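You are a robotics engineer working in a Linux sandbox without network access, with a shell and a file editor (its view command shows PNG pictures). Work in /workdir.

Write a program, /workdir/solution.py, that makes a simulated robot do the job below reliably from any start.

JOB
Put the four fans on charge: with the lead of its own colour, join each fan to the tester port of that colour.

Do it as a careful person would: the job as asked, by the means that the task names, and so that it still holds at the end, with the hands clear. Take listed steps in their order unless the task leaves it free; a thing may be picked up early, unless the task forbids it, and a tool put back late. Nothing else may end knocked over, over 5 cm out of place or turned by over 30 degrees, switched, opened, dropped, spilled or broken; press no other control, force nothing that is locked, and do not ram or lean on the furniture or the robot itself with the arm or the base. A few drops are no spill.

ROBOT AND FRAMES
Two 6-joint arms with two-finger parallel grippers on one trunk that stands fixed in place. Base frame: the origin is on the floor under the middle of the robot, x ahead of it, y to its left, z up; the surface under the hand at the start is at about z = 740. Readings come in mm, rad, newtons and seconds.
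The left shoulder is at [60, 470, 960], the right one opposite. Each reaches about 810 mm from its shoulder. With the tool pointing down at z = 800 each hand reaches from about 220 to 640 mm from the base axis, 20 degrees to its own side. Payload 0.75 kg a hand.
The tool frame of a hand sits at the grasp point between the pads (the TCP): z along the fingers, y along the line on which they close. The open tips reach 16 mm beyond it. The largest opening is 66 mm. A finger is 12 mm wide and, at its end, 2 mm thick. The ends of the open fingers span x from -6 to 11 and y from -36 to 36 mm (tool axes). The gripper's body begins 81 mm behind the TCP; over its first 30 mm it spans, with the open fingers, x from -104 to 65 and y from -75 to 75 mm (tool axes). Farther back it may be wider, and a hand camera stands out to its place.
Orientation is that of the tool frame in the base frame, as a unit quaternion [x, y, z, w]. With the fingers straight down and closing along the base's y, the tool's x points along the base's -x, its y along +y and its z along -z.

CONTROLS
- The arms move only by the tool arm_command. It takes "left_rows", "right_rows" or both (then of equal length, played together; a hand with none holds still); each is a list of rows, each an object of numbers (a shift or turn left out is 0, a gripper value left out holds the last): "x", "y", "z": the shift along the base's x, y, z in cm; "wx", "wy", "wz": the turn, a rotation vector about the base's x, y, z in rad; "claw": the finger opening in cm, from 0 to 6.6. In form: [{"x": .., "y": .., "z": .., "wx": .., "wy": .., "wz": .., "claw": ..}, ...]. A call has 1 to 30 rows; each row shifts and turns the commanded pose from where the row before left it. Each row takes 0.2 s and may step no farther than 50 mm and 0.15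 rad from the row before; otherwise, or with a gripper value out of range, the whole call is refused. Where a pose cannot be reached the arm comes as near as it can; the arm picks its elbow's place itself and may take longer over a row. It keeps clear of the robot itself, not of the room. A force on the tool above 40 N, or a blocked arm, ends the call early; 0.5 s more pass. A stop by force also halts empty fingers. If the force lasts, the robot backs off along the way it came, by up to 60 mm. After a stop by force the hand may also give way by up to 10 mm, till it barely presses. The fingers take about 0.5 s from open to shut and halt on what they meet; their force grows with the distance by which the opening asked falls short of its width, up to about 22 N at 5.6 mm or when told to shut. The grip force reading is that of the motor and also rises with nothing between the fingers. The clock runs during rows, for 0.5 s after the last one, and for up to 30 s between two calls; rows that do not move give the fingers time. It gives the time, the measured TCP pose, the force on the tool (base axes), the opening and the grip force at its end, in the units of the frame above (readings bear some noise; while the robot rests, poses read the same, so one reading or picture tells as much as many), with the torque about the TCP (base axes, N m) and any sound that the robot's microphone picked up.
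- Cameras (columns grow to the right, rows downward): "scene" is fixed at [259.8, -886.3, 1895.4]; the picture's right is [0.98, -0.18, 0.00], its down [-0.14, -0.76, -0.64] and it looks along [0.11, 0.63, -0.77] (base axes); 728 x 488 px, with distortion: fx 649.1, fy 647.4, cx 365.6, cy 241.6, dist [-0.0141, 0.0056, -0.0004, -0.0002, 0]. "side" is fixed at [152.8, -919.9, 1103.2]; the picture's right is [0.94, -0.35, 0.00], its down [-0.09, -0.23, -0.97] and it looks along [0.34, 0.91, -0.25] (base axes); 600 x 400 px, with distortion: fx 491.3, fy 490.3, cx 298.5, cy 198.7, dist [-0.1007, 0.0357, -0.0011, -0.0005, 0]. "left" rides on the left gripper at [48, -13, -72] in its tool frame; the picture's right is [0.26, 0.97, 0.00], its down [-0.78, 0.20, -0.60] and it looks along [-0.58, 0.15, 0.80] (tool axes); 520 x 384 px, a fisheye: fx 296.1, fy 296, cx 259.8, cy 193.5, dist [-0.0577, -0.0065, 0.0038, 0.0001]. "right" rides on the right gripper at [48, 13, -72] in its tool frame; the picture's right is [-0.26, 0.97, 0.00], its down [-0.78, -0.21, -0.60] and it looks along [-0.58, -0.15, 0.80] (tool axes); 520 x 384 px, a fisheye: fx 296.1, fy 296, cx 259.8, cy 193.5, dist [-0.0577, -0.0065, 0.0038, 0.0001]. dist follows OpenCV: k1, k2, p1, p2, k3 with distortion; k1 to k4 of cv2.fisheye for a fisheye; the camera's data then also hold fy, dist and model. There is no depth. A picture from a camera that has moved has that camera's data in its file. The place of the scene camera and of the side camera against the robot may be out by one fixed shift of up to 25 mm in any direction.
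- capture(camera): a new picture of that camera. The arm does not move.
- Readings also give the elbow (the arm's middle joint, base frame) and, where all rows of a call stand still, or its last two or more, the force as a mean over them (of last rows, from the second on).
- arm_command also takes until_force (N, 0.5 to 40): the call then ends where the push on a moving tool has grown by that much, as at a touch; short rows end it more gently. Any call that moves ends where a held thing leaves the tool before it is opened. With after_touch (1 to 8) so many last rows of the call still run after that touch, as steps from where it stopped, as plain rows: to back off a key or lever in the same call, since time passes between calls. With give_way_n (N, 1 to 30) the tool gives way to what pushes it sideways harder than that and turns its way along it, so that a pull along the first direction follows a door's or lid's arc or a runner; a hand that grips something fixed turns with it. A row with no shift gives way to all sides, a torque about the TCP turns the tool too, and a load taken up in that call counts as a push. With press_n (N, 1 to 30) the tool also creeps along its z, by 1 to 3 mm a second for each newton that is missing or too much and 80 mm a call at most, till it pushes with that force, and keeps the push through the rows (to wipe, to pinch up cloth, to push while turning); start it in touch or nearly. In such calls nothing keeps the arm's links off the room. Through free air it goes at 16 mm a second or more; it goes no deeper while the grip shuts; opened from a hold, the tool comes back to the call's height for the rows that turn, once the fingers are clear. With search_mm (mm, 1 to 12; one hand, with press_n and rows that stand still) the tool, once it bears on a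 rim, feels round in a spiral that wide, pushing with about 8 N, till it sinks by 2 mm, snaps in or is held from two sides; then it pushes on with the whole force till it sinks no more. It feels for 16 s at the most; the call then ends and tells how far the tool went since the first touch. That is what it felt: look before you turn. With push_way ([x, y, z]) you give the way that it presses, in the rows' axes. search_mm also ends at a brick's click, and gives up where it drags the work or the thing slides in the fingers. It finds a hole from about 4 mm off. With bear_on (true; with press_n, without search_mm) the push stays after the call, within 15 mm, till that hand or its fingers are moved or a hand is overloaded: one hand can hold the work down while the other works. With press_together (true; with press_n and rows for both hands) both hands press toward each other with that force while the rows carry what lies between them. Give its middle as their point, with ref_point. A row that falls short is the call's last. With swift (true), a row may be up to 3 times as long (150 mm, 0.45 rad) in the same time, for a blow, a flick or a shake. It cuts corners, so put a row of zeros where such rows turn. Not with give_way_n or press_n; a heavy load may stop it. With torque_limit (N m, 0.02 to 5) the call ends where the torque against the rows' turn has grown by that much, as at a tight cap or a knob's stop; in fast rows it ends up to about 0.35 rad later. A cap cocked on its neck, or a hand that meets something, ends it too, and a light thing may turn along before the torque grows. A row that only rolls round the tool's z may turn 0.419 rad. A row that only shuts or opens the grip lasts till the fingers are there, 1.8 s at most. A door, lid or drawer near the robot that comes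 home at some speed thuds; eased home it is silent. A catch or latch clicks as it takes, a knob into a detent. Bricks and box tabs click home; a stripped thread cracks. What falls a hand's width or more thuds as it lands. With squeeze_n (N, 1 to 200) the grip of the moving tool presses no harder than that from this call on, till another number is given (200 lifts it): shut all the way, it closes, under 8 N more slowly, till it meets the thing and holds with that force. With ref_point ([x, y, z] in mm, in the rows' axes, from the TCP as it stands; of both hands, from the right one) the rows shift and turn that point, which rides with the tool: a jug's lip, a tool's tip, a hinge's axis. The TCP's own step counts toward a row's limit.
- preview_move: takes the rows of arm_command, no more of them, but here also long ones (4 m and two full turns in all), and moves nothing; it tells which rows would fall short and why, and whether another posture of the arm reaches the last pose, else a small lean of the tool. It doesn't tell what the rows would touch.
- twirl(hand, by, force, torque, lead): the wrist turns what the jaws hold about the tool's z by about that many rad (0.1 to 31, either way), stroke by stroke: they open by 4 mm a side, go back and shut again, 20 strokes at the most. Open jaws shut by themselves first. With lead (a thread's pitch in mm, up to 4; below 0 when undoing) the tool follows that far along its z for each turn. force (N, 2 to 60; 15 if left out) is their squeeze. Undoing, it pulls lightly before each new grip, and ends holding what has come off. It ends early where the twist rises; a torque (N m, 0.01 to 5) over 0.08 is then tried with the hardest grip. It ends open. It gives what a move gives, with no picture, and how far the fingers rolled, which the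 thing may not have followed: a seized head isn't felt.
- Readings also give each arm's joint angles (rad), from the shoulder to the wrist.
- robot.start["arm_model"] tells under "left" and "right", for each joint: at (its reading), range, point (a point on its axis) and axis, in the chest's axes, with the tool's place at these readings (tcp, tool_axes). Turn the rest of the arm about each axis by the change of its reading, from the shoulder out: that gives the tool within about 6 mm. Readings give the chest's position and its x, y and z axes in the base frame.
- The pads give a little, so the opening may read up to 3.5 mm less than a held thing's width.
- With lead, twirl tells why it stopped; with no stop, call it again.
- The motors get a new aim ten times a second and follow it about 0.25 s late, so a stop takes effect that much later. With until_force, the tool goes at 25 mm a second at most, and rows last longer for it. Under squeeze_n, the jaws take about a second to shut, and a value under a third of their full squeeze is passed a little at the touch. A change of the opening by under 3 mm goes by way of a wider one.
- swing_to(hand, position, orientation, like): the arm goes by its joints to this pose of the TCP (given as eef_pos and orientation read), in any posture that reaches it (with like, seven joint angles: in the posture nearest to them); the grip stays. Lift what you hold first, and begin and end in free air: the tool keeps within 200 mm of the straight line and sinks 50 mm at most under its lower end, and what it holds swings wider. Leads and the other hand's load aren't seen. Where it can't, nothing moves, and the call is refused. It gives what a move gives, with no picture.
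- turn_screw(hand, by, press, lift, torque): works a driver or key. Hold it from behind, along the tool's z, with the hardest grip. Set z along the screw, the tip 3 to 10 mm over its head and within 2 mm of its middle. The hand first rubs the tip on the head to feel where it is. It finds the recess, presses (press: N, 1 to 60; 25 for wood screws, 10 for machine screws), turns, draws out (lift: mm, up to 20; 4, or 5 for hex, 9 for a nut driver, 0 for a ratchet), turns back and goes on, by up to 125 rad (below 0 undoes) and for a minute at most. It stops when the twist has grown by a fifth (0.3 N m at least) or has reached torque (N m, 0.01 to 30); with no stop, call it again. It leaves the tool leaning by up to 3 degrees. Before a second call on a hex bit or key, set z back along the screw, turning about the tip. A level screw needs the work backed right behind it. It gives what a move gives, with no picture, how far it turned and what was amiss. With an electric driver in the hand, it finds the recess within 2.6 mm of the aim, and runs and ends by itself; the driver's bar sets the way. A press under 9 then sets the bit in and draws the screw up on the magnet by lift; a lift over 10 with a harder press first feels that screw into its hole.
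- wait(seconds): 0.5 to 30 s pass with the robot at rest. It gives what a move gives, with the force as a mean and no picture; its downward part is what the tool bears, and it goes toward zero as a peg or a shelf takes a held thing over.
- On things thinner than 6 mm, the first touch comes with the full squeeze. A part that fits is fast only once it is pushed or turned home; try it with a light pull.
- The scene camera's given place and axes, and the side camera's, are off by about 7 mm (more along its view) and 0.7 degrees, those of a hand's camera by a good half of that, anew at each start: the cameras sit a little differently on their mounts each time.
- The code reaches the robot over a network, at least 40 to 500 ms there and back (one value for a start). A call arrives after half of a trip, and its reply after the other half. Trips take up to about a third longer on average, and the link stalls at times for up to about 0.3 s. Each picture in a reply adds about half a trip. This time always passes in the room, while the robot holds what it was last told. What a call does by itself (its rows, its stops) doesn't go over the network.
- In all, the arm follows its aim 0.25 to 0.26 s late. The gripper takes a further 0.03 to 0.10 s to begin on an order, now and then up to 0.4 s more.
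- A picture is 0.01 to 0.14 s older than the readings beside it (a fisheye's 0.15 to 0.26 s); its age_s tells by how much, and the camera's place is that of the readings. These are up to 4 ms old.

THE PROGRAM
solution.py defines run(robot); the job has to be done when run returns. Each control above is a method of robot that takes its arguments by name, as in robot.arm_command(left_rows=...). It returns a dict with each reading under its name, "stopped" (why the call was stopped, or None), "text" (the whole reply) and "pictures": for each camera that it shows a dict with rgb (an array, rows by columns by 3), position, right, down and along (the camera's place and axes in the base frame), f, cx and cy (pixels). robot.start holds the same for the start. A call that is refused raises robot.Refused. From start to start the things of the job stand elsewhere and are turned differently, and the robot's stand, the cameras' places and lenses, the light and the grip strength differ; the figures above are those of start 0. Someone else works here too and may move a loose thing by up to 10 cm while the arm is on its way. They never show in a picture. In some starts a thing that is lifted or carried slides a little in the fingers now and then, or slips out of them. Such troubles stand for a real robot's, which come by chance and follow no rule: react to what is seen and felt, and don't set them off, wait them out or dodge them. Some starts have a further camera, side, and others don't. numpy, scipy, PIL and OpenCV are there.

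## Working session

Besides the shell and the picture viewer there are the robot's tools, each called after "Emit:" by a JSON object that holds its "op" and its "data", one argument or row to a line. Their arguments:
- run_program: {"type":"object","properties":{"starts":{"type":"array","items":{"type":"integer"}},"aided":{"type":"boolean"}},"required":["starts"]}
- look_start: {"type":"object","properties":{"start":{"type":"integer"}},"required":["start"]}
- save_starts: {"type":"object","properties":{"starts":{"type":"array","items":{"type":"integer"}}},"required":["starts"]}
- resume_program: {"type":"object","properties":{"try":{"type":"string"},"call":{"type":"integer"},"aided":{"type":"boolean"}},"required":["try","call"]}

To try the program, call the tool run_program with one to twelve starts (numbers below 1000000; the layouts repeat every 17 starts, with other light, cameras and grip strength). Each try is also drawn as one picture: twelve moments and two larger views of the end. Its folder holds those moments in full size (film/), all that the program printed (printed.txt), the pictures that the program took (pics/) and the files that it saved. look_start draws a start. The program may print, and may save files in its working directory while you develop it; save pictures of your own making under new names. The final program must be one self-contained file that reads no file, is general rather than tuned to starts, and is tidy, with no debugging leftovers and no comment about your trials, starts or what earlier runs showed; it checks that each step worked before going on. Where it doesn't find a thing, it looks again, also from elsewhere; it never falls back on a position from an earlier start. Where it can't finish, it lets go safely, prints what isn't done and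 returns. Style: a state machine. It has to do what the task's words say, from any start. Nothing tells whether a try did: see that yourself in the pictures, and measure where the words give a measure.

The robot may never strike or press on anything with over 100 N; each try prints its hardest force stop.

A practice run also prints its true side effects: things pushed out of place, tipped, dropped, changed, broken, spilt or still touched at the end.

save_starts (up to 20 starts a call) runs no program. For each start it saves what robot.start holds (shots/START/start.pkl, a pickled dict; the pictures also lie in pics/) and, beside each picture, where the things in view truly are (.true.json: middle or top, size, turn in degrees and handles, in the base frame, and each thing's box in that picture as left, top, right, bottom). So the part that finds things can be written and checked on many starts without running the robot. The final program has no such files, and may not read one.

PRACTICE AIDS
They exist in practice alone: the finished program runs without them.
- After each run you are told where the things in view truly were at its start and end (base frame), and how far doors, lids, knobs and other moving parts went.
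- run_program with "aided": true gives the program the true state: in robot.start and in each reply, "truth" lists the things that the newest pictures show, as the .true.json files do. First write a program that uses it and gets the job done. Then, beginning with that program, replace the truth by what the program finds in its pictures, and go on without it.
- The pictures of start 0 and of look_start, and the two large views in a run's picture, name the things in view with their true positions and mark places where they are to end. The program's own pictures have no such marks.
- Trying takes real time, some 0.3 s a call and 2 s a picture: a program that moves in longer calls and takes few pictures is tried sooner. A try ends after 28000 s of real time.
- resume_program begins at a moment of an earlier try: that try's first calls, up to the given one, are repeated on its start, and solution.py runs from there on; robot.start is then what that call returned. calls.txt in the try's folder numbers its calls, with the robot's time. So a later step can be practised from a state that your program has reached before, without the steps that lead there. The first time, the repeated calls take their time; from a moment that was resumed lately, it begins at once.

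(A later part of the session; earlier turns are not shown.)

```bash
cd /workdir; wc -l src/*.py; cat src/a_base.py src/b_view.py src/c_models.py
```

```text
  127 src/a_base.py
  182 src/b_view.py
  187 src/c_models.py
  306 src/d_arm.py
  165 src/e_plan.py
  281 src/f_find.py
  134 src/g_skills.py
  260 src/h_hands.py
  212 src/i_job.py
 1854 total
"""Join each of four fans to the tester port of its colour with the lead of that colour.

All places are in the bench frame: the origin lies on the table under the middle of the tester's
front, x points into the tester, y to the left and z up. Units are mm and rad. Each arm finds this
frame with its own camera and learns from it how far its readings are off.
"""
from collections import Counter, namedtuple
from copy import copy
from itertools import product

import cv2
import numpy as np
from scipy.ndimage import gaussian_filter1d
from scipy.optimize import least_squares
from scipy.sparse.csgraph import dijkstra
from scipy.spatial.transform import Rotation

TABLE_Z = 740.0
HUES = {"green": 139, "purple": 260, "blue": 218, "yellow": 47}
LEAD_SATURATIONS = {"green": 0.55, "purple": 0.5, "blue": 0.7, "yellow": 0.76}
CHROMA = {"green": (-0.6, 1.0, -0.4), "purple": (0.1, -1.0, 0.9),
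          "blue": (-0.9, -0.1, 1.0), "yellow": (0.65, 0.35, -1.0)}
LIGHT = (1 / 3, 1 / 3, 1 / 3)
DARK = (-1 / 3, -1 / 3, -1 / 3)
X, Y, Z = np.eye(3)

# The tester, its ports, and the fans in their holders.
TESTER_DEPTH, TESTER_HALF, TESTER_TOP = 120.0, 220.0, 55.1
PORT_YS, PORT_Z, PORT_RIM = (125.0, 42.0, -42.0, -125.0), 30.7, (7.31, 3.47)
PLATE_HALF, PLATE_ZS = 19.09, (15.12, 47.18)
LABEL_XS = (12.36, 31.15)
FAN_YS = (159.0, 53.0, -53.0, -159.0)
HOLDER_XS, HOLDER_HALF, HOLDER_TOP = (59.83, 103.44), 27.44, 93.0
HANDLE_XS, HANDLE_HALF, HANDLE_ROUND = (65.5, 97.4), 21.61, 3.0
SOCKET_Z, SOCKET_HOLE = 130.7, (4.79, 1.72)
LAMP_Y, LAMP_Z, LAMP_RADIUS = 13.66, 126.84, 1.86
HEAD_XS, HEAD_Z, HEAD_RADIUS = (65.3, 109.0), 213.5, 47.84
KNOB_XS, KNOB_RADIUS = (109.0, 122.0), 15.0
TAB_XS, TAB_END, TAB_TOP = (49.0, 71.0), 241.0, 6.0

# The plate that the arms stand on (base frame).
STAND_EDGE, STAND_TOP = 195.0, 835.0

# A plug's frame sits in the middle of its coloured body, with x toward the metal shell.
PlugShape = namedtuple("PlugShape", "length width height shell")
PLUGS = {"wide": PlugShape(28.0, 16.0, 9.0, 9.0), "narrow": PlugShape(28.0, 13.0, 8.2, 5.0)}
Plug = namedtuple("Plug", "colour kind pose score distance", defaults=(1.0, 0.0))
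OTHER_END = {"wide": "narrow", "narrow": "wide"}
PLUG_ROUND, SLEEVE_LENGTH = 1.2, 11.0
LEAD_LENGTH = 460.0  # From the middle of one plug to the middle of the other.
GLANCING = 0.13  # A glossy face seen at a flatter angle than this mirrors what lies behind it.

# The corner of the fingertips that lies lowest when the hand leans forward (tool frame).
TIP = np.array([8.45, 0.0, 16.0])


# ---------------------------------------------------------------- geometry

def unit(v):
    v = np.asarray(v, float)
    return v / np.maximum(np.linalg.norm(v, axis=-1, keepdims=True), 1e-12)


def turn(rotvec):
    return cv2.Rodrigues(np.asarray(rotvec, float))[0]


def frame(rotation=np.eye(3), place=(0, 0, 0)):
    pose = np.eye(4)
    pose[:3, :3], pose[:3, 3] = rotation, place
    return pose


def inverse(pose):
    return frame(pose[:3, :3].T, -pose[:3, :3].T @ pose[:3, 3])


def carry(pose, points):
    return np.asarray(points, float) @ pose[:3, :3].T + pose[:3, 3]


def nudged(pose, step):
    """The pose shifted by step[:3] and turned about its own origin by step[3:], in outer axes."""
    return frame(turn(step[3:]) @ pose[:3, :3], pose[:3, 3] + step[:3])


def shifted(pose, offset):
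    return frame(pose[:3, :3], pose[:3, 3] + offset)


def step_to(goal, pose):
    """The step that nudged() needs to take the pose to the goal."""
    rotvec = Rotation.from_matrix(goal[:3, :3] @ pose[:3, :3].T).as_rotvec()
    return np.r_[goal[:3, 3] - pose[:3, 3], rotvec]


def wrap(angle):
    return (angle + np.pi) % (2 * np.pi) - np.pi


def gap_between(first, second):
    return np.linalg.norm(first[:3, 3] - second[:3, 3])


def heading(yaw):
    return np.array([np.cos(yaw), np.sin(yaw), 0.0])


def yaw_of(pose):
    return np.arctan2(pose[1, 0], pose[0, 0])


def footprint(pose):
    """The level frame on the table under a pose."""
    return frame(turn(yaw_of(pose) * Z), pose[:3, 3] * (1, 1, 0))


def hand_pose(tip, yaw=0.0, lean=0.0, roll=0.0):
    """The tool pose with the fingertips at a place, leaning from the vertical toward a heading and to its left."""
    rotation = turn(yaw * Z) @ turn(roll * X) @ turn(-lean * Y) @ np.diag([-1.0, 1.0, -1.0])
    return frame(rotation, np.asarray(tip, float) - rotation @ TIP)


def box_corners(xs, ys, zs):
    return np.array([(x, y, z) for x in xs for y in ys for z in zs], float)


# ---------------------------------------------------------------- pictures

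def white_of(rgb):
    """The colour that the grey table and walls have in this picture."""
    pixels = rgb[::4, ::4].reshape(-1, 3).astype(float)
    pixels = pixels[(pixels.mean(1) > np.percentile(pixels.mean(1), 55)) & (pixels.max(1) < 253)]
    white = np.median(pixels, 0)
    grey = pixels[np.ptp(pixels / white, axis=1) < 0.1 * (pixels / white).mean(1)]
    if len(grey) < 50:
        return white
    return np.median(grey / grey.mean(1, keepdims=True), 0) * np.median(grey.mean(1))


class View:
    """A hand camera's picture, scaled so that the table is white, with its fisheye lens."""

    def __init__(self, picture, white):
        self.image = (picture["rgb"] / white).astype(np.float32)
        u, _, v = np.linalg.svd(np.array([picture[k] for k in ("right", "down", "along")]).T)
        self.read_pose = frame(u @ v, picture["position"])
        self.pose = self.read_pose
        self.focal = np.array([picture["f"], picture.get("fy", picture["f"])])
        self.centre = np.array([picture["cx"], picture["cy"]])
        self.dist = np.asarray(picture["dist"], float)
        self.hsv = cv2.cvtColor(cv2.GaussianBlur(self.image, (0, 0), 0.6), cv2.COLOR_RGB2HSV)
        rows, columns = np.indices(self.image.shape[:2])
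        self.usable = (np.hypot(columns - self.centre[0], rows - self.centre[1]) < 280).astype(np.uint8)
        self.usable[:3], self.usable[-3:], self.usable[:, :3], self.usable[:, -3:] = 0, 0, 0, 0

    def _stretch(self, angle):
        k, a = self.dist, angle * angle
        return 1 + a * (k[0] + a * (k[1] + a * (k[2] + a * k[3])))

    def project(self, points, camera=None):
        camera = self.pose if camera is None else camera
        local = (np.asarray(points, float) - camera[:3, 3]) @ camera[:3, :3]
        radius = np.maximum(np.hypot(local[..., 0], local[..., 1]), 1e-9)
        angle = np.minimum(np.arctan2(radius, local[..., 2]), 1.5)
        return local[..., :2] * (angle * self._stretch(angle) / radius)[..., None] * self.focal + self.centre

    def rays(self, pixels):
        flat = (np.asarray(pixels, float) - self.centre) / self.focal
        radius = np.maximum(np.linalg.norm(flat, axis=-1, keepdims=True), 1e-9)
        angle = radius
        for _ in range(10):
            angle = radius / self._stretch(angle)
        return np.concatenate([flat * np.sin(angle) / radius, np.cos(angle)], -1) @ self.pose[:3, :3].T

    def on_plane(self, pixels, axis, level):
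        rays = self.rays(pixels)
        return self.pose[:3, 3] + rays * ((level - self.pose[axis, 3]) / rays[..., axis])[..., None]

    def colour_mask(self, colour, saturation=0.3):
        hue, sat, value = np.moveaxis(self.hsv, -1, 0)
        return ((np.abs(hue - HUES[colour]) < 18) & (sat > saturation) & (sat * value > 0.05)).astype(np.uint8)

    def lead_mask(self, colour, share=0.55):
        return self.colour_mask(colour, share * LEAD_SATURATIONS[colour])

    def share(self, mask, part):
        """How much of what shows of a part of the picture a mask covers; a half if nothing of it shows."""
        part = part & self.usable
        return (np.count_nonzero(part & mask) + 1) / (np.count_nonzero(part) + 2)

    def without(self, mask):
        """The same picture with a part of it put out of use."""
        view = copy(self)
        view.usable = self.usable & (1 - mask)
        return view

    def past_other_leads(self, colour):
        return self.without(grown(np.max([self.lead_mask(other) for other in HUES if other != colour], 0), 2))

    def hull_mask(self, solids, camera=None, margin=0):
        """Where convex solids, each given by points on its outline, lie in the picture."""
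        camera = self.pose if camera is None else camera
        mask = np.zeros(self.image.shape[:2], np.uint8)
        for points in solids:
            if ((points - camera[:3, 3]) @ camera[:3, 2]).max() > 0:
                hull = cv2.convexHull(np.round(self.project(points, camera) * 16).astype(np.int32))
                cv2.fillConvexPoly(mask, hull, 1, shift=4)
        return grown(mask, margin)


def disc(radius):
    return cv2.getStructuringElement(cv2.MORPH_ELLIPSE, (2 * radius + 1, 2 * radius + 1))


def grown(mask, radius):
    return cv2.dilate(mask, disc(radius)) if radius else mask


def sample(image, pixels, smooth=True):
    pixels = np.asarray(pixels, np.float32)
    grid = pixels if pixels.ndim == 3 else pixels[None]
    values = cv2.remap(image, grid[..., 0], grid[..., 1], cv2.INTER_LINEAR if smooth else cv2.INTER_NEAREST)
    return values if pixels.ndim == 3 else values[0]


class Edges:
    """Points on a model's edges. Across each, going outward, a weighted sum of colours drops."""

    def __init__(self):
        self.items = []

    def line(self, start, end, outward, colour, count, radius=0.0, group=""):
        start, end = np.asarray(start, float), np.asarray(end, float)
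        for share in (np.arange(count) + 0.5) / count:
            self.items.append((start + share * (end - start), unit(end - start), outward, colour, radius, group))

    def rectangle(self, middle, half_width, half_height, colour, counts, corner, sign=1, group=""):
        for side in (1, -1):
            mid, half = middle + side * half_height * Z, (half_width - corner) * Y
            self.line(mid - half, mid + half, sign * side * Z, colour, counts[0], group=group)
            mid, half = middle + side * half_width * Y, (half_height - corner) * Z
            self.line(mid - half, mid + half, sign * side * Y, colour, counts[1], group=group)

    def done(self):
        columns = list(zip(*self.items))
        self.point, self.along, self.outward, self.colour, self.radius = (np.array(c, float) for c in columns[:5])
        self.group = np.array(columns[5])
        return self

    def outline(self, view, camera):
        """The pixels of the points and the outward normals there."""
        across = unit(np.cross(self.along, self.point - camera[:3, 3]))
        across *= np.sign((across * self.outward).sum(1))[:, None]
        points = self.point + across * self.radius[:, None]
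        pixels, ahead, beside = view.project([points, points + 0.1 * self.along, points + 0.1 * across], camera)
        normals = unit(ahead - pixels)[:, ::-1] * (1, -1)
        return pixels, normals * np.sign(((beside - pixels) * normals).sum(1))[:, None]


def find_drops(image, pixels, normals, colours, reach, mask=None):
    """How far along each normal the sharpest drop lies, and how steep it is.

    With a mask, any change of colour counts as a drop, but only where the normal leaves the mask.
    """
    steps = np.arange(-reach - 3, reach + 3.01, 0.5)
    lines = pixels[:, None] + steps[:, None] * normals[:, None]
    sideways = normals[:, None, ::-1] * (1, -1)
    slopes = -2 * gaussian_filter1d(sum(sample(image, lines + k * sideways) for k in (-1, 0, 1)) / 3, 1.4, 1, order=1)
    if mask is None:
        slope, leaving = np.einsum("nsc,nc->ns", slopes, colours), 1
    else:
        inside = sample(mask.astype(np.float32), lines)
        slope, leaving = np.linalg.norm(slopes, axis=-1), np.maximum(inside[:, 1:-11] - inside[:, 10:-2], 0)
    inner = slope[:, 6:-6]
    peaks = (inner >= slope[:, 5:-7]) & (inner >= slope[:, 7:-5])
    strength = np.where(peaks, inner * leaving, 0)
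    best = (strength * np.exp(-0.5 * (steps[6:-6] / (1.2 * reach)) ** 2)).argmax(1)
    rows = np.arange(len(pixels))
    before, at, after = (slope[rows, best + k] for k in (5, 6, 7))
    return steps[best + 6] + 0.25 * (before - after) / np.minimum(before - 2 * at + after, -1e-6), strength[rows, best]


Fit = namedtuple("Fit", "step information pull seen matched")


def fit_edges(view, edges, place_camera, covariance, reaches, start=None, mask=None):
    """Fit the parameters of place_camera, which have this covariance about 0, to the picture's edges."""
    prior = np.linalg.inv(covariance)
    step = np.zeros(len(prior)) if start is None else np.array(start, float)
    probes = np.diag(0.01 / np.sqrt(np.diag(prior)))
    for reach in reaches:
        pixels, normals = edges.outline(view, place_camera(step))
        offsets, steepness = find_drops(view.image, pixels, normals, edges.colour, reach, mask)
        seen = sample(view.usable, pixels, smooth=False) > 0
        found = seen & (steepness > 0.022)
        jacobian = np.array([((edges.outline(view, place_camera(step + p))[0] - pixels) * normals).sum(1) / p.sum()
                             for p in probes]).T
        change = np.zeros(len(step))
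        for scale in (0.6 * reach, 0.35 * reach, 0.2 * reach, 0.2 * reach):
            errors = offsets - jacobian @ change
            weights = found / (1 + (errors / (2 * scale)) ** 2) ** 2 / 0.45 ** 2
            information = jacobian.T @ (jacobian * weights[:, None])
            pull = jacobian.T @ (weights * (offsets + jacobian @ step))
            change = np.linalg.solve(information + prior, pull) - step
        step = step + change
    return Fit(step, information, pull, seen, found & (np.abs(offsets - jacobian @ change) < 0.8))


# ---------------------------------------------------------------- models of the things

def finger_edges(opening):
    edges = Edges()
    for side in (1, -1):
        front, back, heel, outer, root = np.array([
            (8.45, 0.08, 16.0), (-1.25, -0.12, 15.6), (-11.7, 2.71, -14.0), (8.45, 1.58, 16.0), (14.55, 14.13, -14.0),
        ]) * (1, side, 1) + side * opening / 2 * Y
        edges.line(0.9 * front + 0.1 * back, 0.1 * front + 0.9 * back, Z - side * Y, DARK, 6)
        edges.line(0.9 * back + 0.1 * heel, heel, -X - side * Y, DARK, 12)
        edges.line(0.9 * outer + 0.1 * root, 0.2 * outer + 0.8 * root, X + side * Y + Z, DARK, 12)
    return edges.done()


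def finger_solids(opening):
    tip = [(8.45, 0, 16), (8.45, 1.5, 16), (-1.25, -0.2, 15.6), (-1.25, 1.5, 15.6)]
    middle = [(14.6, 2.7, -14), (14.6, 14.1, -14), (-11.7, 2.6, -14), (-11.7, 14.1, -14)]
    knuckle = [(18, 4.5, -32), (18, 27, -32), (-18, 4.3, -32), (-18, 27, -32)]
    root = [(20, 5, -40), (20, 42, -40), (20, 5, -65), (20, 42, -65), (-28, 6, -60), (-28, 42, -60)]
    return [np.array(part) * (1, side, 1) + side * opening / 2 * Y
            for side in (1, -1) for part in (tip + middle, middle + knuckle, knuckle + root)]


def ring(middle, radius, count=16):
    angles = np.arange(count) * 2 * np.pi / count
    return middle + radius * (np.cos(angles)[:, None] * Y + np.sin(angles)[:, None] * Z)


def tester_solids(xs, zs):
    """A slab as long as the tester, in short pieces since the lens bends long edges."""
    cuts = np.linspace(-TESTER_HALF, TESTER_HALF, 13)
    return [box_corners(xs, ys, zs) for ys in zip(cuts, cuts[1:])]


def fan_solids():
    solids = []
    for y in FAN_YS:
        solids.append(box_corners(HOLDER_XS, (y - HOLDER_HALF - 2, y + HOLDER_HALF + 2), (TESTER_TOP, HOLDER_TOP)))
        solids.append(box_corners(HANDLE_XS, (y - HANDLE_HALF, y + HANDLE_HALF), (HOLDER_TOP, HEAD_Z)))
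        solids.append(np.vstack([ring(np.array([x, y, HEAD_Z]), HEAD_RADIUS + 1) for x in HEAD_XS]))
    return solids


def bench_edges(eye, port_colours, fan_colours):
    """The edges of the tester and of the fans that show from this place."""
    edges = Edges()
    if eye[0] < -20:
        for y, colour in zip(PORT_YS, port_colours):
            middle = np.array([0, y, np.mean(PLATE_ZS)])
            edges.rectangle(middle, PLATE_HALF, np.ptp(PLATE_ZS) / 2, CHROMA[colour], (8, 6), 4, group="plate")
            if np.linalg.norm(middle - eye) < 190:
                edges.rectangle(np.array([0, y, PORT_Z]), *PORT_RIM, CHROMA[colour], (4, 2), 1.5, -1, "port " + colour)
    if eye[2] > TESTER_TOP + 40:
        for x, outward in zip(LABEL_XS, (-X, X)):
            edges.line((x, -80, TESTER_TOP), (x, 80, TESTER_TOP), outward, LIGHT, 14, group="label")
    for y, colour in zip(FAN_YS, fan_colours):
        if colour is None:
            continue
        wood, paint = CHROMA["yellow"], CHROMA[colour]
        if eye[2] > TESTER_TOP + 15:
            edges.line((HOLDER_XS[0], y - 25, TESTER_TOP), (HOLDER_XS[0], y + 25, TESTER_TOP), -Z, wood, 7, group="holder")
        for side in (1, -1):
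            aside = side * (eye[1] - y)
            if abs(aside - HOLDER_HALF) > 3:
                foot = np.array([HOLDER_XS[int(aside > HOLDER_HALF)], y + side * HOLDER_HALF, TESTER_TOP])
                edges.line(foot + 3 * Z, foot + 33 * Z, side * Y, wood, 5, group="holder")
            half = HANDLE_HALF - HANDLE_ROUND
            x = HANDLE_XS[1] - HANDLE_ROUND if aside > half else HANDLE_XS[0] + HANDLE_ROUND
            edges.line((x, y + side * half, 102), (x, y + side * half, 145), side * Y, paint, 6, HANDLE_ROUND, "handle")
        socket = np.array([HANDLE_XS[0], y, SOCKET_Z])
        if np.linalg.norm(socket - eye) < 190:
            edges.rectangle(socket, *SOCKET_HOLE, LIGHT, (4, 1), 1.0, -1, "socket " + colour)
        middle = np.array([HEAD_XS[0], y, HEAD_Z])
        for point in ring(middle, HEAD_RADIUS, 20):
            outward = unit(point - middle)
            if (point - eye) @ outward > 0:
                along = 0.1 * np.cross(X, outward)
                edges.line(point - along, point + along, outward, paint, 1, group="head")
    return edges.done()


def plug_edges(shape, colour, eye, count=7):
    """The outline of a plug's body from this place in the plug's frame, but for where the sleeve covers it."""
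    edges, axes = Edges(), np.eye(3)
    half = np.array(shape[:3]) / 2 - PLUG_ROUND
    facing = half + GLANCING * np.linalg.norm(eye)
    for run in range(3):
        a, b = (run + 1) % 3, (run + 2) % 3
        for sign_a, sign_b in ((1, 1), (1, -1), (-1, 1), (-1, -1)):
            if (sign_a * eye[a] > facing[a]) != (sign_b * eye[b] > facing[b]):
                outward = sign_a * axes[a] + sign_b * axes[b]
                end = 0.92 * half[run] * axes[run]
                edges.line(half * outward - end, half * outward + end, outward, CHROMA[colour],
                           max(2, round(count * half[run] / 8)), PLUG_ROUND, "xyz"[run])
    return edges.done()


def plug_body(shape):
    half = np.array(shape[:3]) / 2 - 0.3
    return box_corners(*zip(-half, half))


def plug_sleeve(shape, length=SLEEVE_LENGTH):
    back = -shape.length / 2
    return np.vstack([ring(back * X, 3.2, 8), ring((back - length) * X, 2.2, 8)])


def plug_solids(plug, tail=SLEEVE_LENGTH):
    """A plug's body, and its sleeve with the start of the cable, where the plug is."""
    shape = PLUGS[plug.kind]
    return [carry(plug.pose, solid) for solid in (plug_body(shape), plug_sleeve(shape, tail))]


def nose_of(plug):
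    shape = PLUGS[plug.kind]
    return carry(plug.pose, (shape.length / 2 + shape.shell) * X)


def depth_of(shape, rotation):
    """How far a plug's lowest corner lies under its middle."""
    return np.abs(rotation[2]) @ shape[:3] / 2


def level_of(plug):
    """The height of what a plug lies on. Up to a few thicknesses of cable, that is the table."""
    level = plug.pose[2, 3] - depth_of(PLUGS[plug.kind], plug.pose[:3, :3])
    return level if level > 14 else 0.0


def lies_flat(plug):
    return abs(plug.pose[2, 0]) < 0.25 and abs(plug.pose[2, 1]) < 0.4


def box_points(xs, ys, zs, pitch=11.0):
    """Points all over the surface of a box."""
    grid = np.stack(np.meshgrid(*[np.linspace(a, b, int(np.ceil((b - a) / pitch)) + 1) for a, b in (xs, ys, zs)]), -1)
    inner = np.zeros(grid.shape[:3], bool)
    inner[1:-1, 1:-1, 1:-1] = True
    return grid[~inner]


HAND_BODY = np.vstack([
    box_points((-22, 24), (-75, 75), (-112, -80)),                                            # rail
    box_points((-32, 28), (-28, 28), (-215, -112)),                                           # motors
    box_points((24, 66), (-24, 24), (-92, -62)),                                              # camera
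    box_points((-75, -32), (-21, 21), (-138, -118)),                                          # bracket
    carry(frame(turn(0.436 * Y), (-84, 0, -105)), box_points((-22, 22), (-21, 21), (-28, 0))),  # housing
])


def finger_points(opening):
    points = []
    for solid in finger_solids(opening):
        half = len(solid) // 2
        points += [share * solid[:half] + (1 - share) * solid[-half:] for share in np.linspace(0, 1, 5)]
    return np.vstack(points)


def seated_pose(kind, y):
    """Where a plug sits in the port or in the fan at this place."""
    face = (0, y, PORT_Z) if kind == "wide" else (HANDLE_XS[0], y, SOCKET_Z)
    return frame(place=face - PLUGS[kind].length / 2 * X)


def beyond(values, span):
    return np.maximum(span[0] - values, values - span[1])


def outside(*gaps):
    """The distance from a solid, given the gaps to it in directions at right angles; below 0 inside."""
    gaps = np.array(gaps)
    return np.sqrt(np.square(np.maximum(gaps, 0)).sum(0)) + np.minimum(gaps.max(0), 0)


def distance_to_bench(points):
    """How far each point lies outside the tester, the holders and the fans."""
    x, y, z = points.T
    aside = np.abs(y - np.array(FAN_YS)[:, None]).min(0)
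    radius = np.hypot(aside, z - HEAD_Z)
    return np.min([outside(beyond(x, (0, TESTER_DEPTH)), np.abs(y) - TESTER_HALF, z - TESTER_TOP),
                   outside(beyond(x, TAB_XS), np.abs(y) - TAB_END, z - TAB_TOP),
                   outside(beyond(x, HOLDER_XS), aside - HOLDER_HALF, z - HOLDER_TOP),
                   outside(beyond(x, HANDLE_XS), aside - HANDLE_HALF, z - HEAD_Z),
                   outside(beyond(x, HEAD_XS), radius - HEAD_RADIUS),
                   outside(beyond(x, KNOB_XS), radius - KNOB_RADIUS)], 0)
```

```bash
cd /workdir; cat src/d_arm.py src/e_plan.py
```

```text
# ---------------------------------------------------------------- the arms

class Chain:
    """Forward and inverse kinematics of one arm, in the base frame."""

    JOINTS = [0, 1, 3, 4, 5, 6]
    MASSES = np.array([0.8, 0.79, 0.32, 0.41, 0.115, 0.85])
    MARGINS = np.array([0.3, 0.02, 0.4, 0.12, 0.1, 0.1])
    LEAST_WRIST_BEND = 0.13  # Rows cannot take the wrist through its straight position.

    def __init__(self, start, side):
        model = start["arm_model"][side]
        chest = frame(np.array(start["chest axes"]).T, start["chest position"])
        self.rest = np.array(model["at"])[self.JOINTS]
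        self.limits = np.array(model["range"])[self.JOINTS] + self.MARGINS[:, None] * (1, -1)
        self.limits[4, 0] = self.LEAST_WRIST_BEND
        self.points = carry(chest, np.array(model["point"])[self.JOINTS])
        self.axes = unit(np.array(model["axis"])[self.JOINTS] @ chest[:3, :3].T)
        u, _, v = np.linalg.svd(np.array(model["tool_axes"]).T)
        self.tool = chest @ frame(u @ v, model["tcp"])

    def forward(self, angles):
        """The tool's pose, and a point on each joint's axis and its direction."""
        pose, points, axes = np.eye(4), [], []
        for point, axis, angle in zip(self.points, self.axes, angles - self.rest):
            points.append(carry(pose, point))
            axes.append(pose[:3, :3] @ axis)
            rotation = turn(axis * angle)
            pose = pose @ frame(rotation, point - rotation @ point)
        return pose @ self.tool, np.array(points), np.array(axes)

    def pose(self, angles):
        return self.forward(angles)[0]

    def jacobian(self, angles):
        pose, points, axes = self.forward(angles)
        return np.vstack([np.cross(axes, pose[:3, 3] - points).T, axes.T])

    def weight_torques(self, angles):
        pose, points, axes = self.forward(angles)
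        middles = np.vstack([0.45 * points[:5] + 0.55 * points[1:], carry(pose, (-20, 0, -90))])
        moments = [(self.MASSES[i:, None] * (middles[i:] - points[i])).sum(0) for i in range(6)]
        return (np.cross(moments, -0.00981 * Z) * axes).sum(1)

    def _fold(self, wrist):
        """The arm's heading, the upper arm's lean and the elbow's bend that put the wrist at a place."""
        upper, fore = np.linalg.norm(self.points[[2, 4]] - self.points[[1, 2]], axis=1)
        x, y, z = wrist - self.points[1]
        bend = np.arccos(np.clip((x * x + y * y + z * z - upper ** 2 - fore ** 2) / (2 * upper * fore), -1, 1))
        lean = np.arctan2(np.hypot(x, y), z) - np.arctan2(fore * np.sin(bend), upper + fore * np.cos(bend))
        return np.array([np.arctan2(y, x) * self.axes[0, 2], lean, bend])

    def solve(self, goal):
        """The joint angles for a pose. A second pass makes up for the rounding in the arm's model."""
        angles = self._closed_form(goal)
        return angles + wrap(angles - self._closed_form(self.pose(angles)))

    def _closed_form(self, goal):
        wrist = carry(goal @ inverse(self.tool), self.points[4])
        arm = self.rest[:3] + self._fold(wrist) - self._fold(self.points[4])
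        pose, _, axes = self.forward(np.r_[arm, 0, 0, 0])
        basis = np.array([axes[3], axes[4], np.cross(axes[3], axes[4])])
        m = basis @ goal[:3, :3] @ pose[:3, :3].T @ basis.T
        twist, bend = np.arctan2(m[1, 0], -m[2, 0]), np.arccos(np.clip(m[0, 0], -1, 1))
        roll = np.arctan2(m[0, 1], m[0, 2]) * np.sign(axes[3] @ axes[5])
        return np.r_[arm, twist, bend, roll]

    def allows(self, angles):
        return bool(np.all((angles > self.limits[:, 0]) & (angles < self.limits[:, 1])))


class Calibration:
    """A Kalman filter on what lies between an arm's readings and its true pose in the bench frame."""

    SPREAD = np.r_[0.012, 0.015, 0.015, 0.04, 0.04, 0.04,      # joint offsets
                   0.002, 0.003, 0.015, 0.015,                 # sag of four joints under weight
                   1.5, 1.5, 1.5, 0.004, 0.004, 0.004,         # place of the tool on the wrist
                   25, 25, 3, 0.004, 0.004, 0.03]              # place of the bench
    SLOP = np.diag(np.square([0.4, 0.4, 0.4, 0.0018, 0.0018, 0.0018]))

    def __init__(self, chain):
        self.chain = chain
        self.reset(np.array([0, 0, TABLE_Z]))

    def reset(self, bench_place):
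        self.bench = frame(place=-np.asarray(bench_place, float))
        self.state = np.zeros(len(self.SPREAD))
        self.covariance = np.diag(self.SPREAD ** 2)

    def _bending(self, angles, state):
        return state[:6] + np.r_[0, state[6:10], 0] * self.chain.weight_torques(angles)

    def _ends(self, state):
        """The base's true pose in the bench frame, and the tool's on the wrist."""
        return nudged(np.eye(4), state[16:]) @ self.bench, nudged(np.eye(4), state[10:16])

    def true_pose(self, angles, read_pose=None, state=None):
        state = self.state if state is None else state
        base, tool = self._ends(state)
        pose = self.chain.pose(angles + self._bending(angles, state))
        if read_pose is not None:
            pose = pose @ inverse(self.chain.pose(angles)) @ read_pose
        return base @ pose @ tool

    def angles_for(self, goal):
        """The joint readings at which the tool truly has this pose."""
        base, tool = self._ends(self.state)
        bent = self.chain.solve(inverse(base) @ goal @ inverse(tool))
        return bent - self._bending(bent - self.state[:6], self.state)

    def predict(self, angles, read_pose, mount):
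        """A camera's true pose and how it depends on the state."""
        pose = self.true_pose(angles, read_pose) @ mount
        columns = [step_to(self.true_pose(angles, read_pose, self.state + probe) @ mount, pose) / probe.sum()
                   for probe in np.diag(0.01 * self.SPREAD)]
        return pose, np.array(columns).T

    def update(self, jacobian, information, pull):
        blur = np.linalg.inv(np.eye(6) + information @ self.SLOP)
        self.covariance = np.linalg.inv(np.linalg.inv(self.covariance) + jacobian.T @ blur @ information @ jacobian)
        self.state = self.state + self.covariance @ jacobian.T @ blur @ pull


class Arm:
    """Moves one arm to true poses in the bench frame, making up for its soft and sticky joints."""

    FRICTION = np.array([0.003, 0.0195, 0.008, 0.0025, 0.004, 0.004])
    SAG = np.array([0.0, 0.0029, 0.0015, 0.0069, 0.0049, 0.0])
    STIFFNESS = np.array([135.0, 265.0, 250.0, 85.0, 200.0, 60.0])

    def __init__(self, robot, side):
        self.robot, self.side = robot, side
        self.sign = 1 if side == "left" else -1
        self.chain = Chain(robot.start, side)
        self.calibration = Calibration(self.chain)
        self.held = None  # The plug in the fingers, with its pose in the tool frame.
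        self.heard = set()
        self.note(robot.start)
        self.bias = np.zeros(6)
        self.command = self.chain.pose(0.28 * self.angles + 0.72 * self.resting_aim(self.angles))  # Friction bears the rest.
        self.usual_lag = np.zeros(3)
        self.slop = np.eye(4)
        picture = robot.start["pictures"].get(side) or robot.capture(camera=side)["pictures"][side]
        self.white = white_of(picture["rgb"])
        self.read_mount = inverse(self.read_pose) @ View(picture, self.white).read_pose
        self.mount = self.read_mount

    def note(self, reply):
        side = self.side
        self.reply = reply
        self.read_pose = frame(Rotation.from_quat(reply[side + "_orientation"]).as_matrix(), reply[side + "_eef_pos"])
        self.angles = self.chain.solve(self.read_pose)
        self.opening = reply[side + "_width"]
        self.force = np.array(reply[side + "_ft_force"])
        self.heard |= {sound for sound in ("snap", "pop") if sound in str(reply.get("heard"))}

    @property
    def pose(self):
        return self.calibration.true_pose(self.angles, self.read_pose) @ self.slop

    @property
    def tip(self):
        return carry(self.pose, TIP)

    @property
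    def shoulder(self):
        return carry(self.calibration.bench, self.chain.points[1])

    @property
    def aim(self):
        return self.chain.solve(self.command)

    @property
    def lag(self):
        return self.command[:3, 3] - self.read_pose[:3, 3]

    def resting_aim(self, angles):
        """The aim that holds the joints at these angles against the arm's weight."""
        return angles + self.bias - self.SAG * self.chain.weight_torques(angles)

    def angles_for(self, goal):
        return self.calibration.angles_for(goal @ inverse(self.slop))

    def posture_for(self, goal):
        """The joint angles for a pose, or None if it is out of reach."""
        angles = self.angles_for(goal)
        return angles if self.chain.allows(angles) else None

    def jacobian(self, point):
        """How a point of the tool and the tool's axes follow the joints."""
        jacobian = self.chain.jacobian(self.angles)
        jacobian[:3] += np.cross(jacobian[3:].T, self.read_pose[:3, :3] @ point).T
        return np.kron(np.eye(2), (self.pose @ inverse(self.read_pose))[:3, :3]) @ jacobian

    def rows_by(self, step, stride):
        """Rows that nudge the command by a step, in whole tenths of a mm, no farther than the stride at a time."""
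        count = int(max(1, np.ceil(np.linalg.norm(step[:3]) / stride), np.ceil(np.linalg.norm(step[3:]) / 0.13)))
        shifts = np.diff(np.round(np.linspace(np.zeros(3), step[:3], count + 1), 1), axis=0)
        self.command = nudged(self.command, np.r_[shifts.sum(0), step[3:]])
        return [dict(zip(("x", "y", "z", "wx", "wy", "wz"), map(float, np.r_[shift / 10, step[3:] / count])))
                for shift in shifts]

    def rows_to(self, aim, stride):
        return self.rows_by(step_to(self.chain.pose(aim), self.command), stride)

    def rows_along(self, shift, stride):
        return self.rows_by(np.r_[(self.read_pose @ inverse(self.pose))[:3, :3] @ shift, 0, 0, 0], stride)

    def play(self, rows, opening=None, rest=0):
        """Run the rows; tells whether the arm went all the way."""
        rows = rows + [{"x": 0.0} for _ in range(rest)]
        if opening is not None:
            rows[0]["claw"] = float(opening) / 10
        for first in range(0, len(rows), 30):
            try:
                self.note(self.robot.arm_command(**{self.side + "_rows": rows[first:first + 30]}))
                short = "out of reach" in self.reply["text"]
            except self.robot.Refused:
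                short = True
            if self.reply["stopped"]:
                self.command = self.read_pose
                return False
            if short:
                self.command = self.chain.pose(self.resting_aim(self.angles))
                return False
        return True

    def follow(self, path, opening=None, stride=40.0, rest=0, touching=False):
        """Go through sets of joint angles, all joints moving evenly, so that the wrist bends as planned."""
        rows, aim, angles = [], self.aim, self.angles
        for target in path:
            lag = self.FRICTION * np.clip((target - angles) / 0.004, -1, 1)
            end = self.resting_aim(target) + lag
            step = step_to(self.chain.pose(end), self.chain.pose(aim))
            count = int(max(1.1 * np.linalg.norm(step[:3]) / stride, np.linalg.norm(step[3:]) / 0.115,
                            np.abs(end - aim).max() / 0.13)) + 1
            rows += [{"x": 0.0}] if rows else []
            for between in np.linspace(aim, end, count + 1)[1:]:
                rows += self.rows_to(between, 48)
            aim, angles = end, target
        done = self.play(rows, opening, rest)
        if done and not touching:
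            self.learn_bias(angles, 0.4 * (np.abs(lag) >= self.FRICTION))
        return done

    def move(self, *goals, **options):
        """A short move, which is left undone if it would take a joint past its limit."""
        path = [self.angles_for(goal) for goal in goals]
        if np.abs(np.diff([self.angles] + path, axis=0)).max() > np.pi:
            return False
        return self.follow(np.clip(path, *(self.chain.limits + (-0.05, 0.02)).T), **options)

    def learn_bias(self, wanted, gain):
        miss = wanted - self.angles
        if wanted[4] > 0.25 and np.abs(miss).max() < 0.06:
            self.bias += gain * miss

    def run_up(self, goal, offset):
        """Come to the goal slowly from an offset, so that each joint has taken up its friction on the way."""
        end = self.angles_for(goal)
        start = self.angles_for(shifted(goal, offset))
        aim = self.resting_aim(end) + self.FRICTION * np.clip((end - start) / 0.006, -1, 1)
        ramp = step_to(self.chain.pose(end), self.chain.pose(start)) * (1, 1, 1, 0, 0, 0)
        rows = self.rows_by(step_to(nudged(self.chain.pose(aim), -ramp), self.command), 30) + [{"x": 0.0}]
        done = self.play(rows + self.rows_by(ramp, 3))
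        if done:
            self.learn_bias(end, 0.6)
        self.usual_lag = self.lag
        return done

    def creep(self, point, place, stride=3.0):
        """Carry on from a run-up till a point of the tool is at a place. A turn would make the wrist jump."""
        done = self.play(self.rows_along(place - carry(self.pose, point) + self.usual_lag - self.lag, stride))
        self.usual_lag = 0.55 * self.usual_lag + 0.45 * self.lag
        return done

    def push(self, point, shift, force):
        """Shift a point of the tool, and strain the joints so that it pushes with so much more force."""
        jacobian = self.jacobian(point)
        change = np.linalg.solve(jacobian, np.r_[shift, 0, 0, 0]) + jacobian[:3].T @ force / 1000 / self.STIFFNESS
        return self.play(self.rows_to(self.aim + change, 1.5))

    def settle(self, goal, sink):
        """Come straight down to a pose from just above it and a little beyond, so as to touch, and rest lightly."""
        done = self.play(self.rows_along(carry(goal, TIP) - self.tip - sink * Z, 5))
        self.relax()
        return done

    def relax(self):
        """Take the strain out of the joints, so that the hand stays put when it lets go."""
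        self.play(self.rows_to(self.resting_aim(self.angles), 4))

    def grip(self, opening, rest=2):
        return self.play([], opening, rest)

    def capture(self):
        view = View(self.robot.capture(camera=self.side)["pictures"][self.side], self.white)
        view.read_tool = view.read_pose @ inverse(self.read_mount)
        view.pose = self.calibration.true_pose(self.angles, view.read_tool) @ self.slop @ self.mount
        return view

    def look(self):
        view = self.capture()
        return view.without(view.hull_mask(finger_solids(self.opening), self.mount, margin=3))


# ---------------------------------------------------------------- planning

LEAN = np.radians(32)  # So far the hand has to lean to clear the fans' heads when it plugs in.
GRIP_BEHIND = 2.0      # The fingertips take a plug so far behind its middle that they stay off the socket.
FOREARM_RADIUS = 36.0
ARCH_HALF = 235.0      # A lead that is plugged in at both ends arches over the table within so far of the middle.

Grip = namedtuple("Grip", "arm pose opening cost")


def hover_over(pose):
    return shifted(pose, 30 * Z - 8 * pose[:3, 2])


def under_arches(places):
    return (np.abs(places[..., 1]) < ARCH_HALF) & (places[..., 0] < TESTER_DEPTH)


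def cheapest(grips):
    return min(filter(None, grips), key=lambda grip: grip.cost, default=None)


class Room:
    """What an arm has to keep clear of, and ways round it."""

    def __init__(self, stand_edge):
        self.stand_edge = stand_edge
        self.seated = {}

    def distance(self, points):
        x, y, z = points.T
        gaps = [distance_to_bench(points), outside(x - self.stand_edge, z - STAND_TOP + TABLE_Z)]
        for plug in self.seated.values():
            px, py, pz = plug.pose[:3, 3]
            gaps.append(outside(beyond(x - px, (-40, 14)), np.abs(y - py) - 8, np.abs(z - pz) - 5))
        return np.min(gaps, 0)

    def clearance(self, arm, angles, opening):
        """The gap between the room and the hand, the forearm and what is held. The fingers may touch the table."""
        pose = arm.calibration.true_pose(angles)
        body = carry(pose, HAND_BODY)
        elbow, wrist = carry(arm.calibration.bench, arm.chain.forward(angles)[1][[2, 4]])
        points = [finger_points(opening)] + (plug_solids(arm.held) + [nose_of(arm.held)] if arm.held else [])
        return min(self.distance(np.vstack([body, carry(pose, np.vstack(points))])).min(), body[:, 2].min(),
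                   self.distance(np.linspace(elbow, wrist, 15)).min() - FOREARM_RADIUS)

    def room_at(self, arm, pose, opening):
        angles = arm.posture_for(pose)
        return -np.inf if angles is None else self.clearance(arm, angles, opening)

    def anchor_of(self, plug):
        """The other end of a plug's lead, if that is plugged in."""
        return self.seated.get((plug.colour, OTHER_END[plug.kind]))

    def slack(self, plug, places):
        """How much cable would be left over with a plug at these places."""
        anchor = self.anchor_of(plug)
        if anchor is None:
            return np.full(np.shape(places)[:-1], LEAD_LENGTH)
        return LEAD_LENGTH - 70 - np.linalg.norm(places - carry(anchor.pose, -45 * X), axis=-1)

    def leg_cost(self, arm, ends, opening, height, least):
        """The length of a move by the joints, with more for going low or close by things; infinite if blocked."""
        first, last = (arm.calibration.true_pose(angles) for angles in ends)
        length = np.linalg.norm(step_to(last, first) * (1, 1, 1, 90, 90, 90)) + 30 * abs(ends[1][3] - ends[0][3])
        count = int(length / 18) + 1
        cost = 30.0
        for angles in np.linspace(*ends, 2 * count + 1)[1::2]:
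            gap = self.clearance(arm, angles, opening)
            tip = carry(arm.calibration.true_pose(angles), TIP)
            if gap < least or tip[2] < min(25, carry(first, TIP)[2] - 2):
                return np.inf
            toll = 1 + max(0, 35 - gap) / 8 + 2 * (tip[2] < height - 20)
            if arm.held:
                slack, slack_now = self.slack(arm.held, np.array([tip, arm.tip]))
                if slack < min(0, slack_now - 12):
                    return np.inf
                trails_over_bench = distance_to_bench(tip[None] * (1, 1, 0) + 20 * Z)[0] < 25
                toll += 6 * trails_over_bench + max(0, 50 - slack) / 15
            cost += toll * length / count
        return cost

    def route(self, arm, goal, opening, height):
        """Sets of joint angles that take the arm to a pose with its fingertips at about this height, or None."""
        end = arm.posture_for(goal)
        if end is None:
            return None
        nodes = [arm.angles, end]
        for pose in (arm.pose, goal):
            tip = carry(pose, TIP)
            raised = shifted(pose, max(0, height - tip[2]) * Z)
            outward = np.sign(tip[1]) * Y
            stops = [raised, shifted(raised, 130 * outward), shifted(pose, 130 * outward + 30 * Z),
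                     shifted(raised, -70 * X), shifted(pose, -70 * X), shifted(pose, -70 * pose[:3, 2]),
                     shifted(pose, (-80, 0, height) + 290 * outward - tip)]
            stops += [hand_pose((x, 0, z) + 340 * outward, 0, 0.3) for x in (-70, 90) for z in (height, 280)]
            nodes += [angles for angles in map(arm.posture_for, stops) if angles is not None]
        gaps = [self.clearance(arm, angles, opening) for angles in nodes]
        least = min(12, gaps[0] - 2, gaps[1] - 2)
        nodes = [angles for angles, gap in zip(nodes, gaps) if gap >= least]
        poses = [arm.calibration.true_pose(angles) for angles in nodes]
        costs = np.array([[30 + np.linalg.norm(step_to(a, b) * (1, 1, 1, 90, 90, 90)) for a in poses] for b in poses])
        checked = set()
        while True:
            total, before = dijkstra(costs, indices=0, return_predecessors=True)
            if np.isinf(total[1]):
                return None
            order = [1]
            while order[0] != 0:
                order.insert(0, before[order[0]])
            legs = [leg for leg in zip(order, order[1:]) if leg not in checked]
            if not legs:
                return [nodes[i] for i in order[1:]]
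            for a, b in legs:
                costs[a, b] = self.leg_cost(arm, (nodes[a], nodes[b]), opening, height, least)
                checked.add((a, b))

    def viewpoint(self, arm, spot):
        """A pose from which the hand's camera has a clear view of a spot, as straight down as can be, or None."""
        x, y, _ = spot - arm.shoulder
        choices = product((0, 0.6, -0.6, 1.3, -1.3, 2.0, -2.0), (-0.3, 0.0, 0.3, -0.7), (250, 330, 180))
        for swing, lean, distance in sorted(choices, key=lambda c: abs(c[0]) + abs(c[1] + 0.3) + abs(c[2] - 250) / 150):
            pose = hand_pose((0, 0, 0), np.arctan2(y, x) + swing, lean)
            camera = pose @ arm.mount
            eye = spot - distance * unit(camera[:3, 2] - 0.15 * camera[:3, 1])
            pose = shifted(pose, eye - camera[:3, 3])
            if self.distance(np.linspace(spot, eye, 30)).min() > 0 and self.room_at(arm, pose, 66) > 25:
                return pose
        return None

    def check_grip(self, arm, pose, opening, cost):
        """A grip with the fingers at this pose, if the arm has room for it and for coming down to it."""
        postures = [arm.posture_for(pose), arm.posture_for(hover_over(pose))]
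        if postures[0] is None or postures[1] is None or np.abs(postures[0] - postures[1]).max() > 1.0:
            return None
        gap = min(self.clearance(arm, angles, opening) for angles in postures)
        reach = np.linalg.norm(pose[:3, 3] - arm.shoulder)
        return Grip(arm, pose, opening, cost + max(0, 16 - gap) / 8 + reach / 1000) if gap > 4 else None

    def plugging_grip(self, arm, plug):
        """A grip from behind with which the hand can plug in. The jaws straighten a plug that lies a little askew."""
        tip = carry(footprint(plug.pose), -GRIP_BEHIND * X) + level_of(plug) * Z
        return cheapest(self.check_grip(arm, hand_pose(tip, yaw_of(plug.pose) + skew, LEAN + more),
                                        PLUGS[plug.kind].width + 17, 5 * abs(more) + 2 * abs(skew))
                        for skew, more in product((0, 0.15, -0.15, 0.3, -0.3), (0, 0.08)))

    def any_grip(self, arm, plug, opening):
        """The most upright grip across a plug that the arm has room for. Shut fingers go on top of the plug."""
        skews = (0, 0.25, -0.25) if opening else (0, 0.4, -0.4, 0.8, -0.8, 1.2, -1.2, 1.6)
        choices = product((0, np.pi), skews, (0.2, 0.55, -0.2, -0.5), (0, 0.2, -0.2) + (0.4, -0.4, 0.6, -0.6) * (not opening))
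        costs = {(flip, skew, lean, roll): 0.15 * flip + abs(skew) * (2 if opening else 0.2) + 0.5 * abs(lean - 0.3) + 3 * abs(roll)
                 for flip, skew, lean, roll in choices}
        floor = level_of(plug) + (0 if opening else 2 * depth_of(PLUGS[plug.kind], plug.pose[:3, :3]))
        best = None
        for flip, skew, lean, roll in sorted(costs, key=costs.get):
            cost = costs[flip, skew, lean, roll]
            if best and cost + 0.7 >= best.cost:
                break
            pose = hand_pose((0, 0, 0), yaw_of(plug.pose) + flip + skew, lean, roll)
            tips = carry(pose, box_corners((-1.25, TIP[0]), (-opening / 2, opening / 2), TIP[2:]))
            lowest = tips[np.argsort(tips[:, 2])[:2]].mean(0)
            middle = tips.mean(0) if opening else lowest
            pose = shifted(pose, np.r_[plug.pose[:2, 3] - middle[:2], floor - tips[:, 2].min()])
            best = cheapest([best, self.check_grip(arm, pose, opening, cost)])
        return best
```

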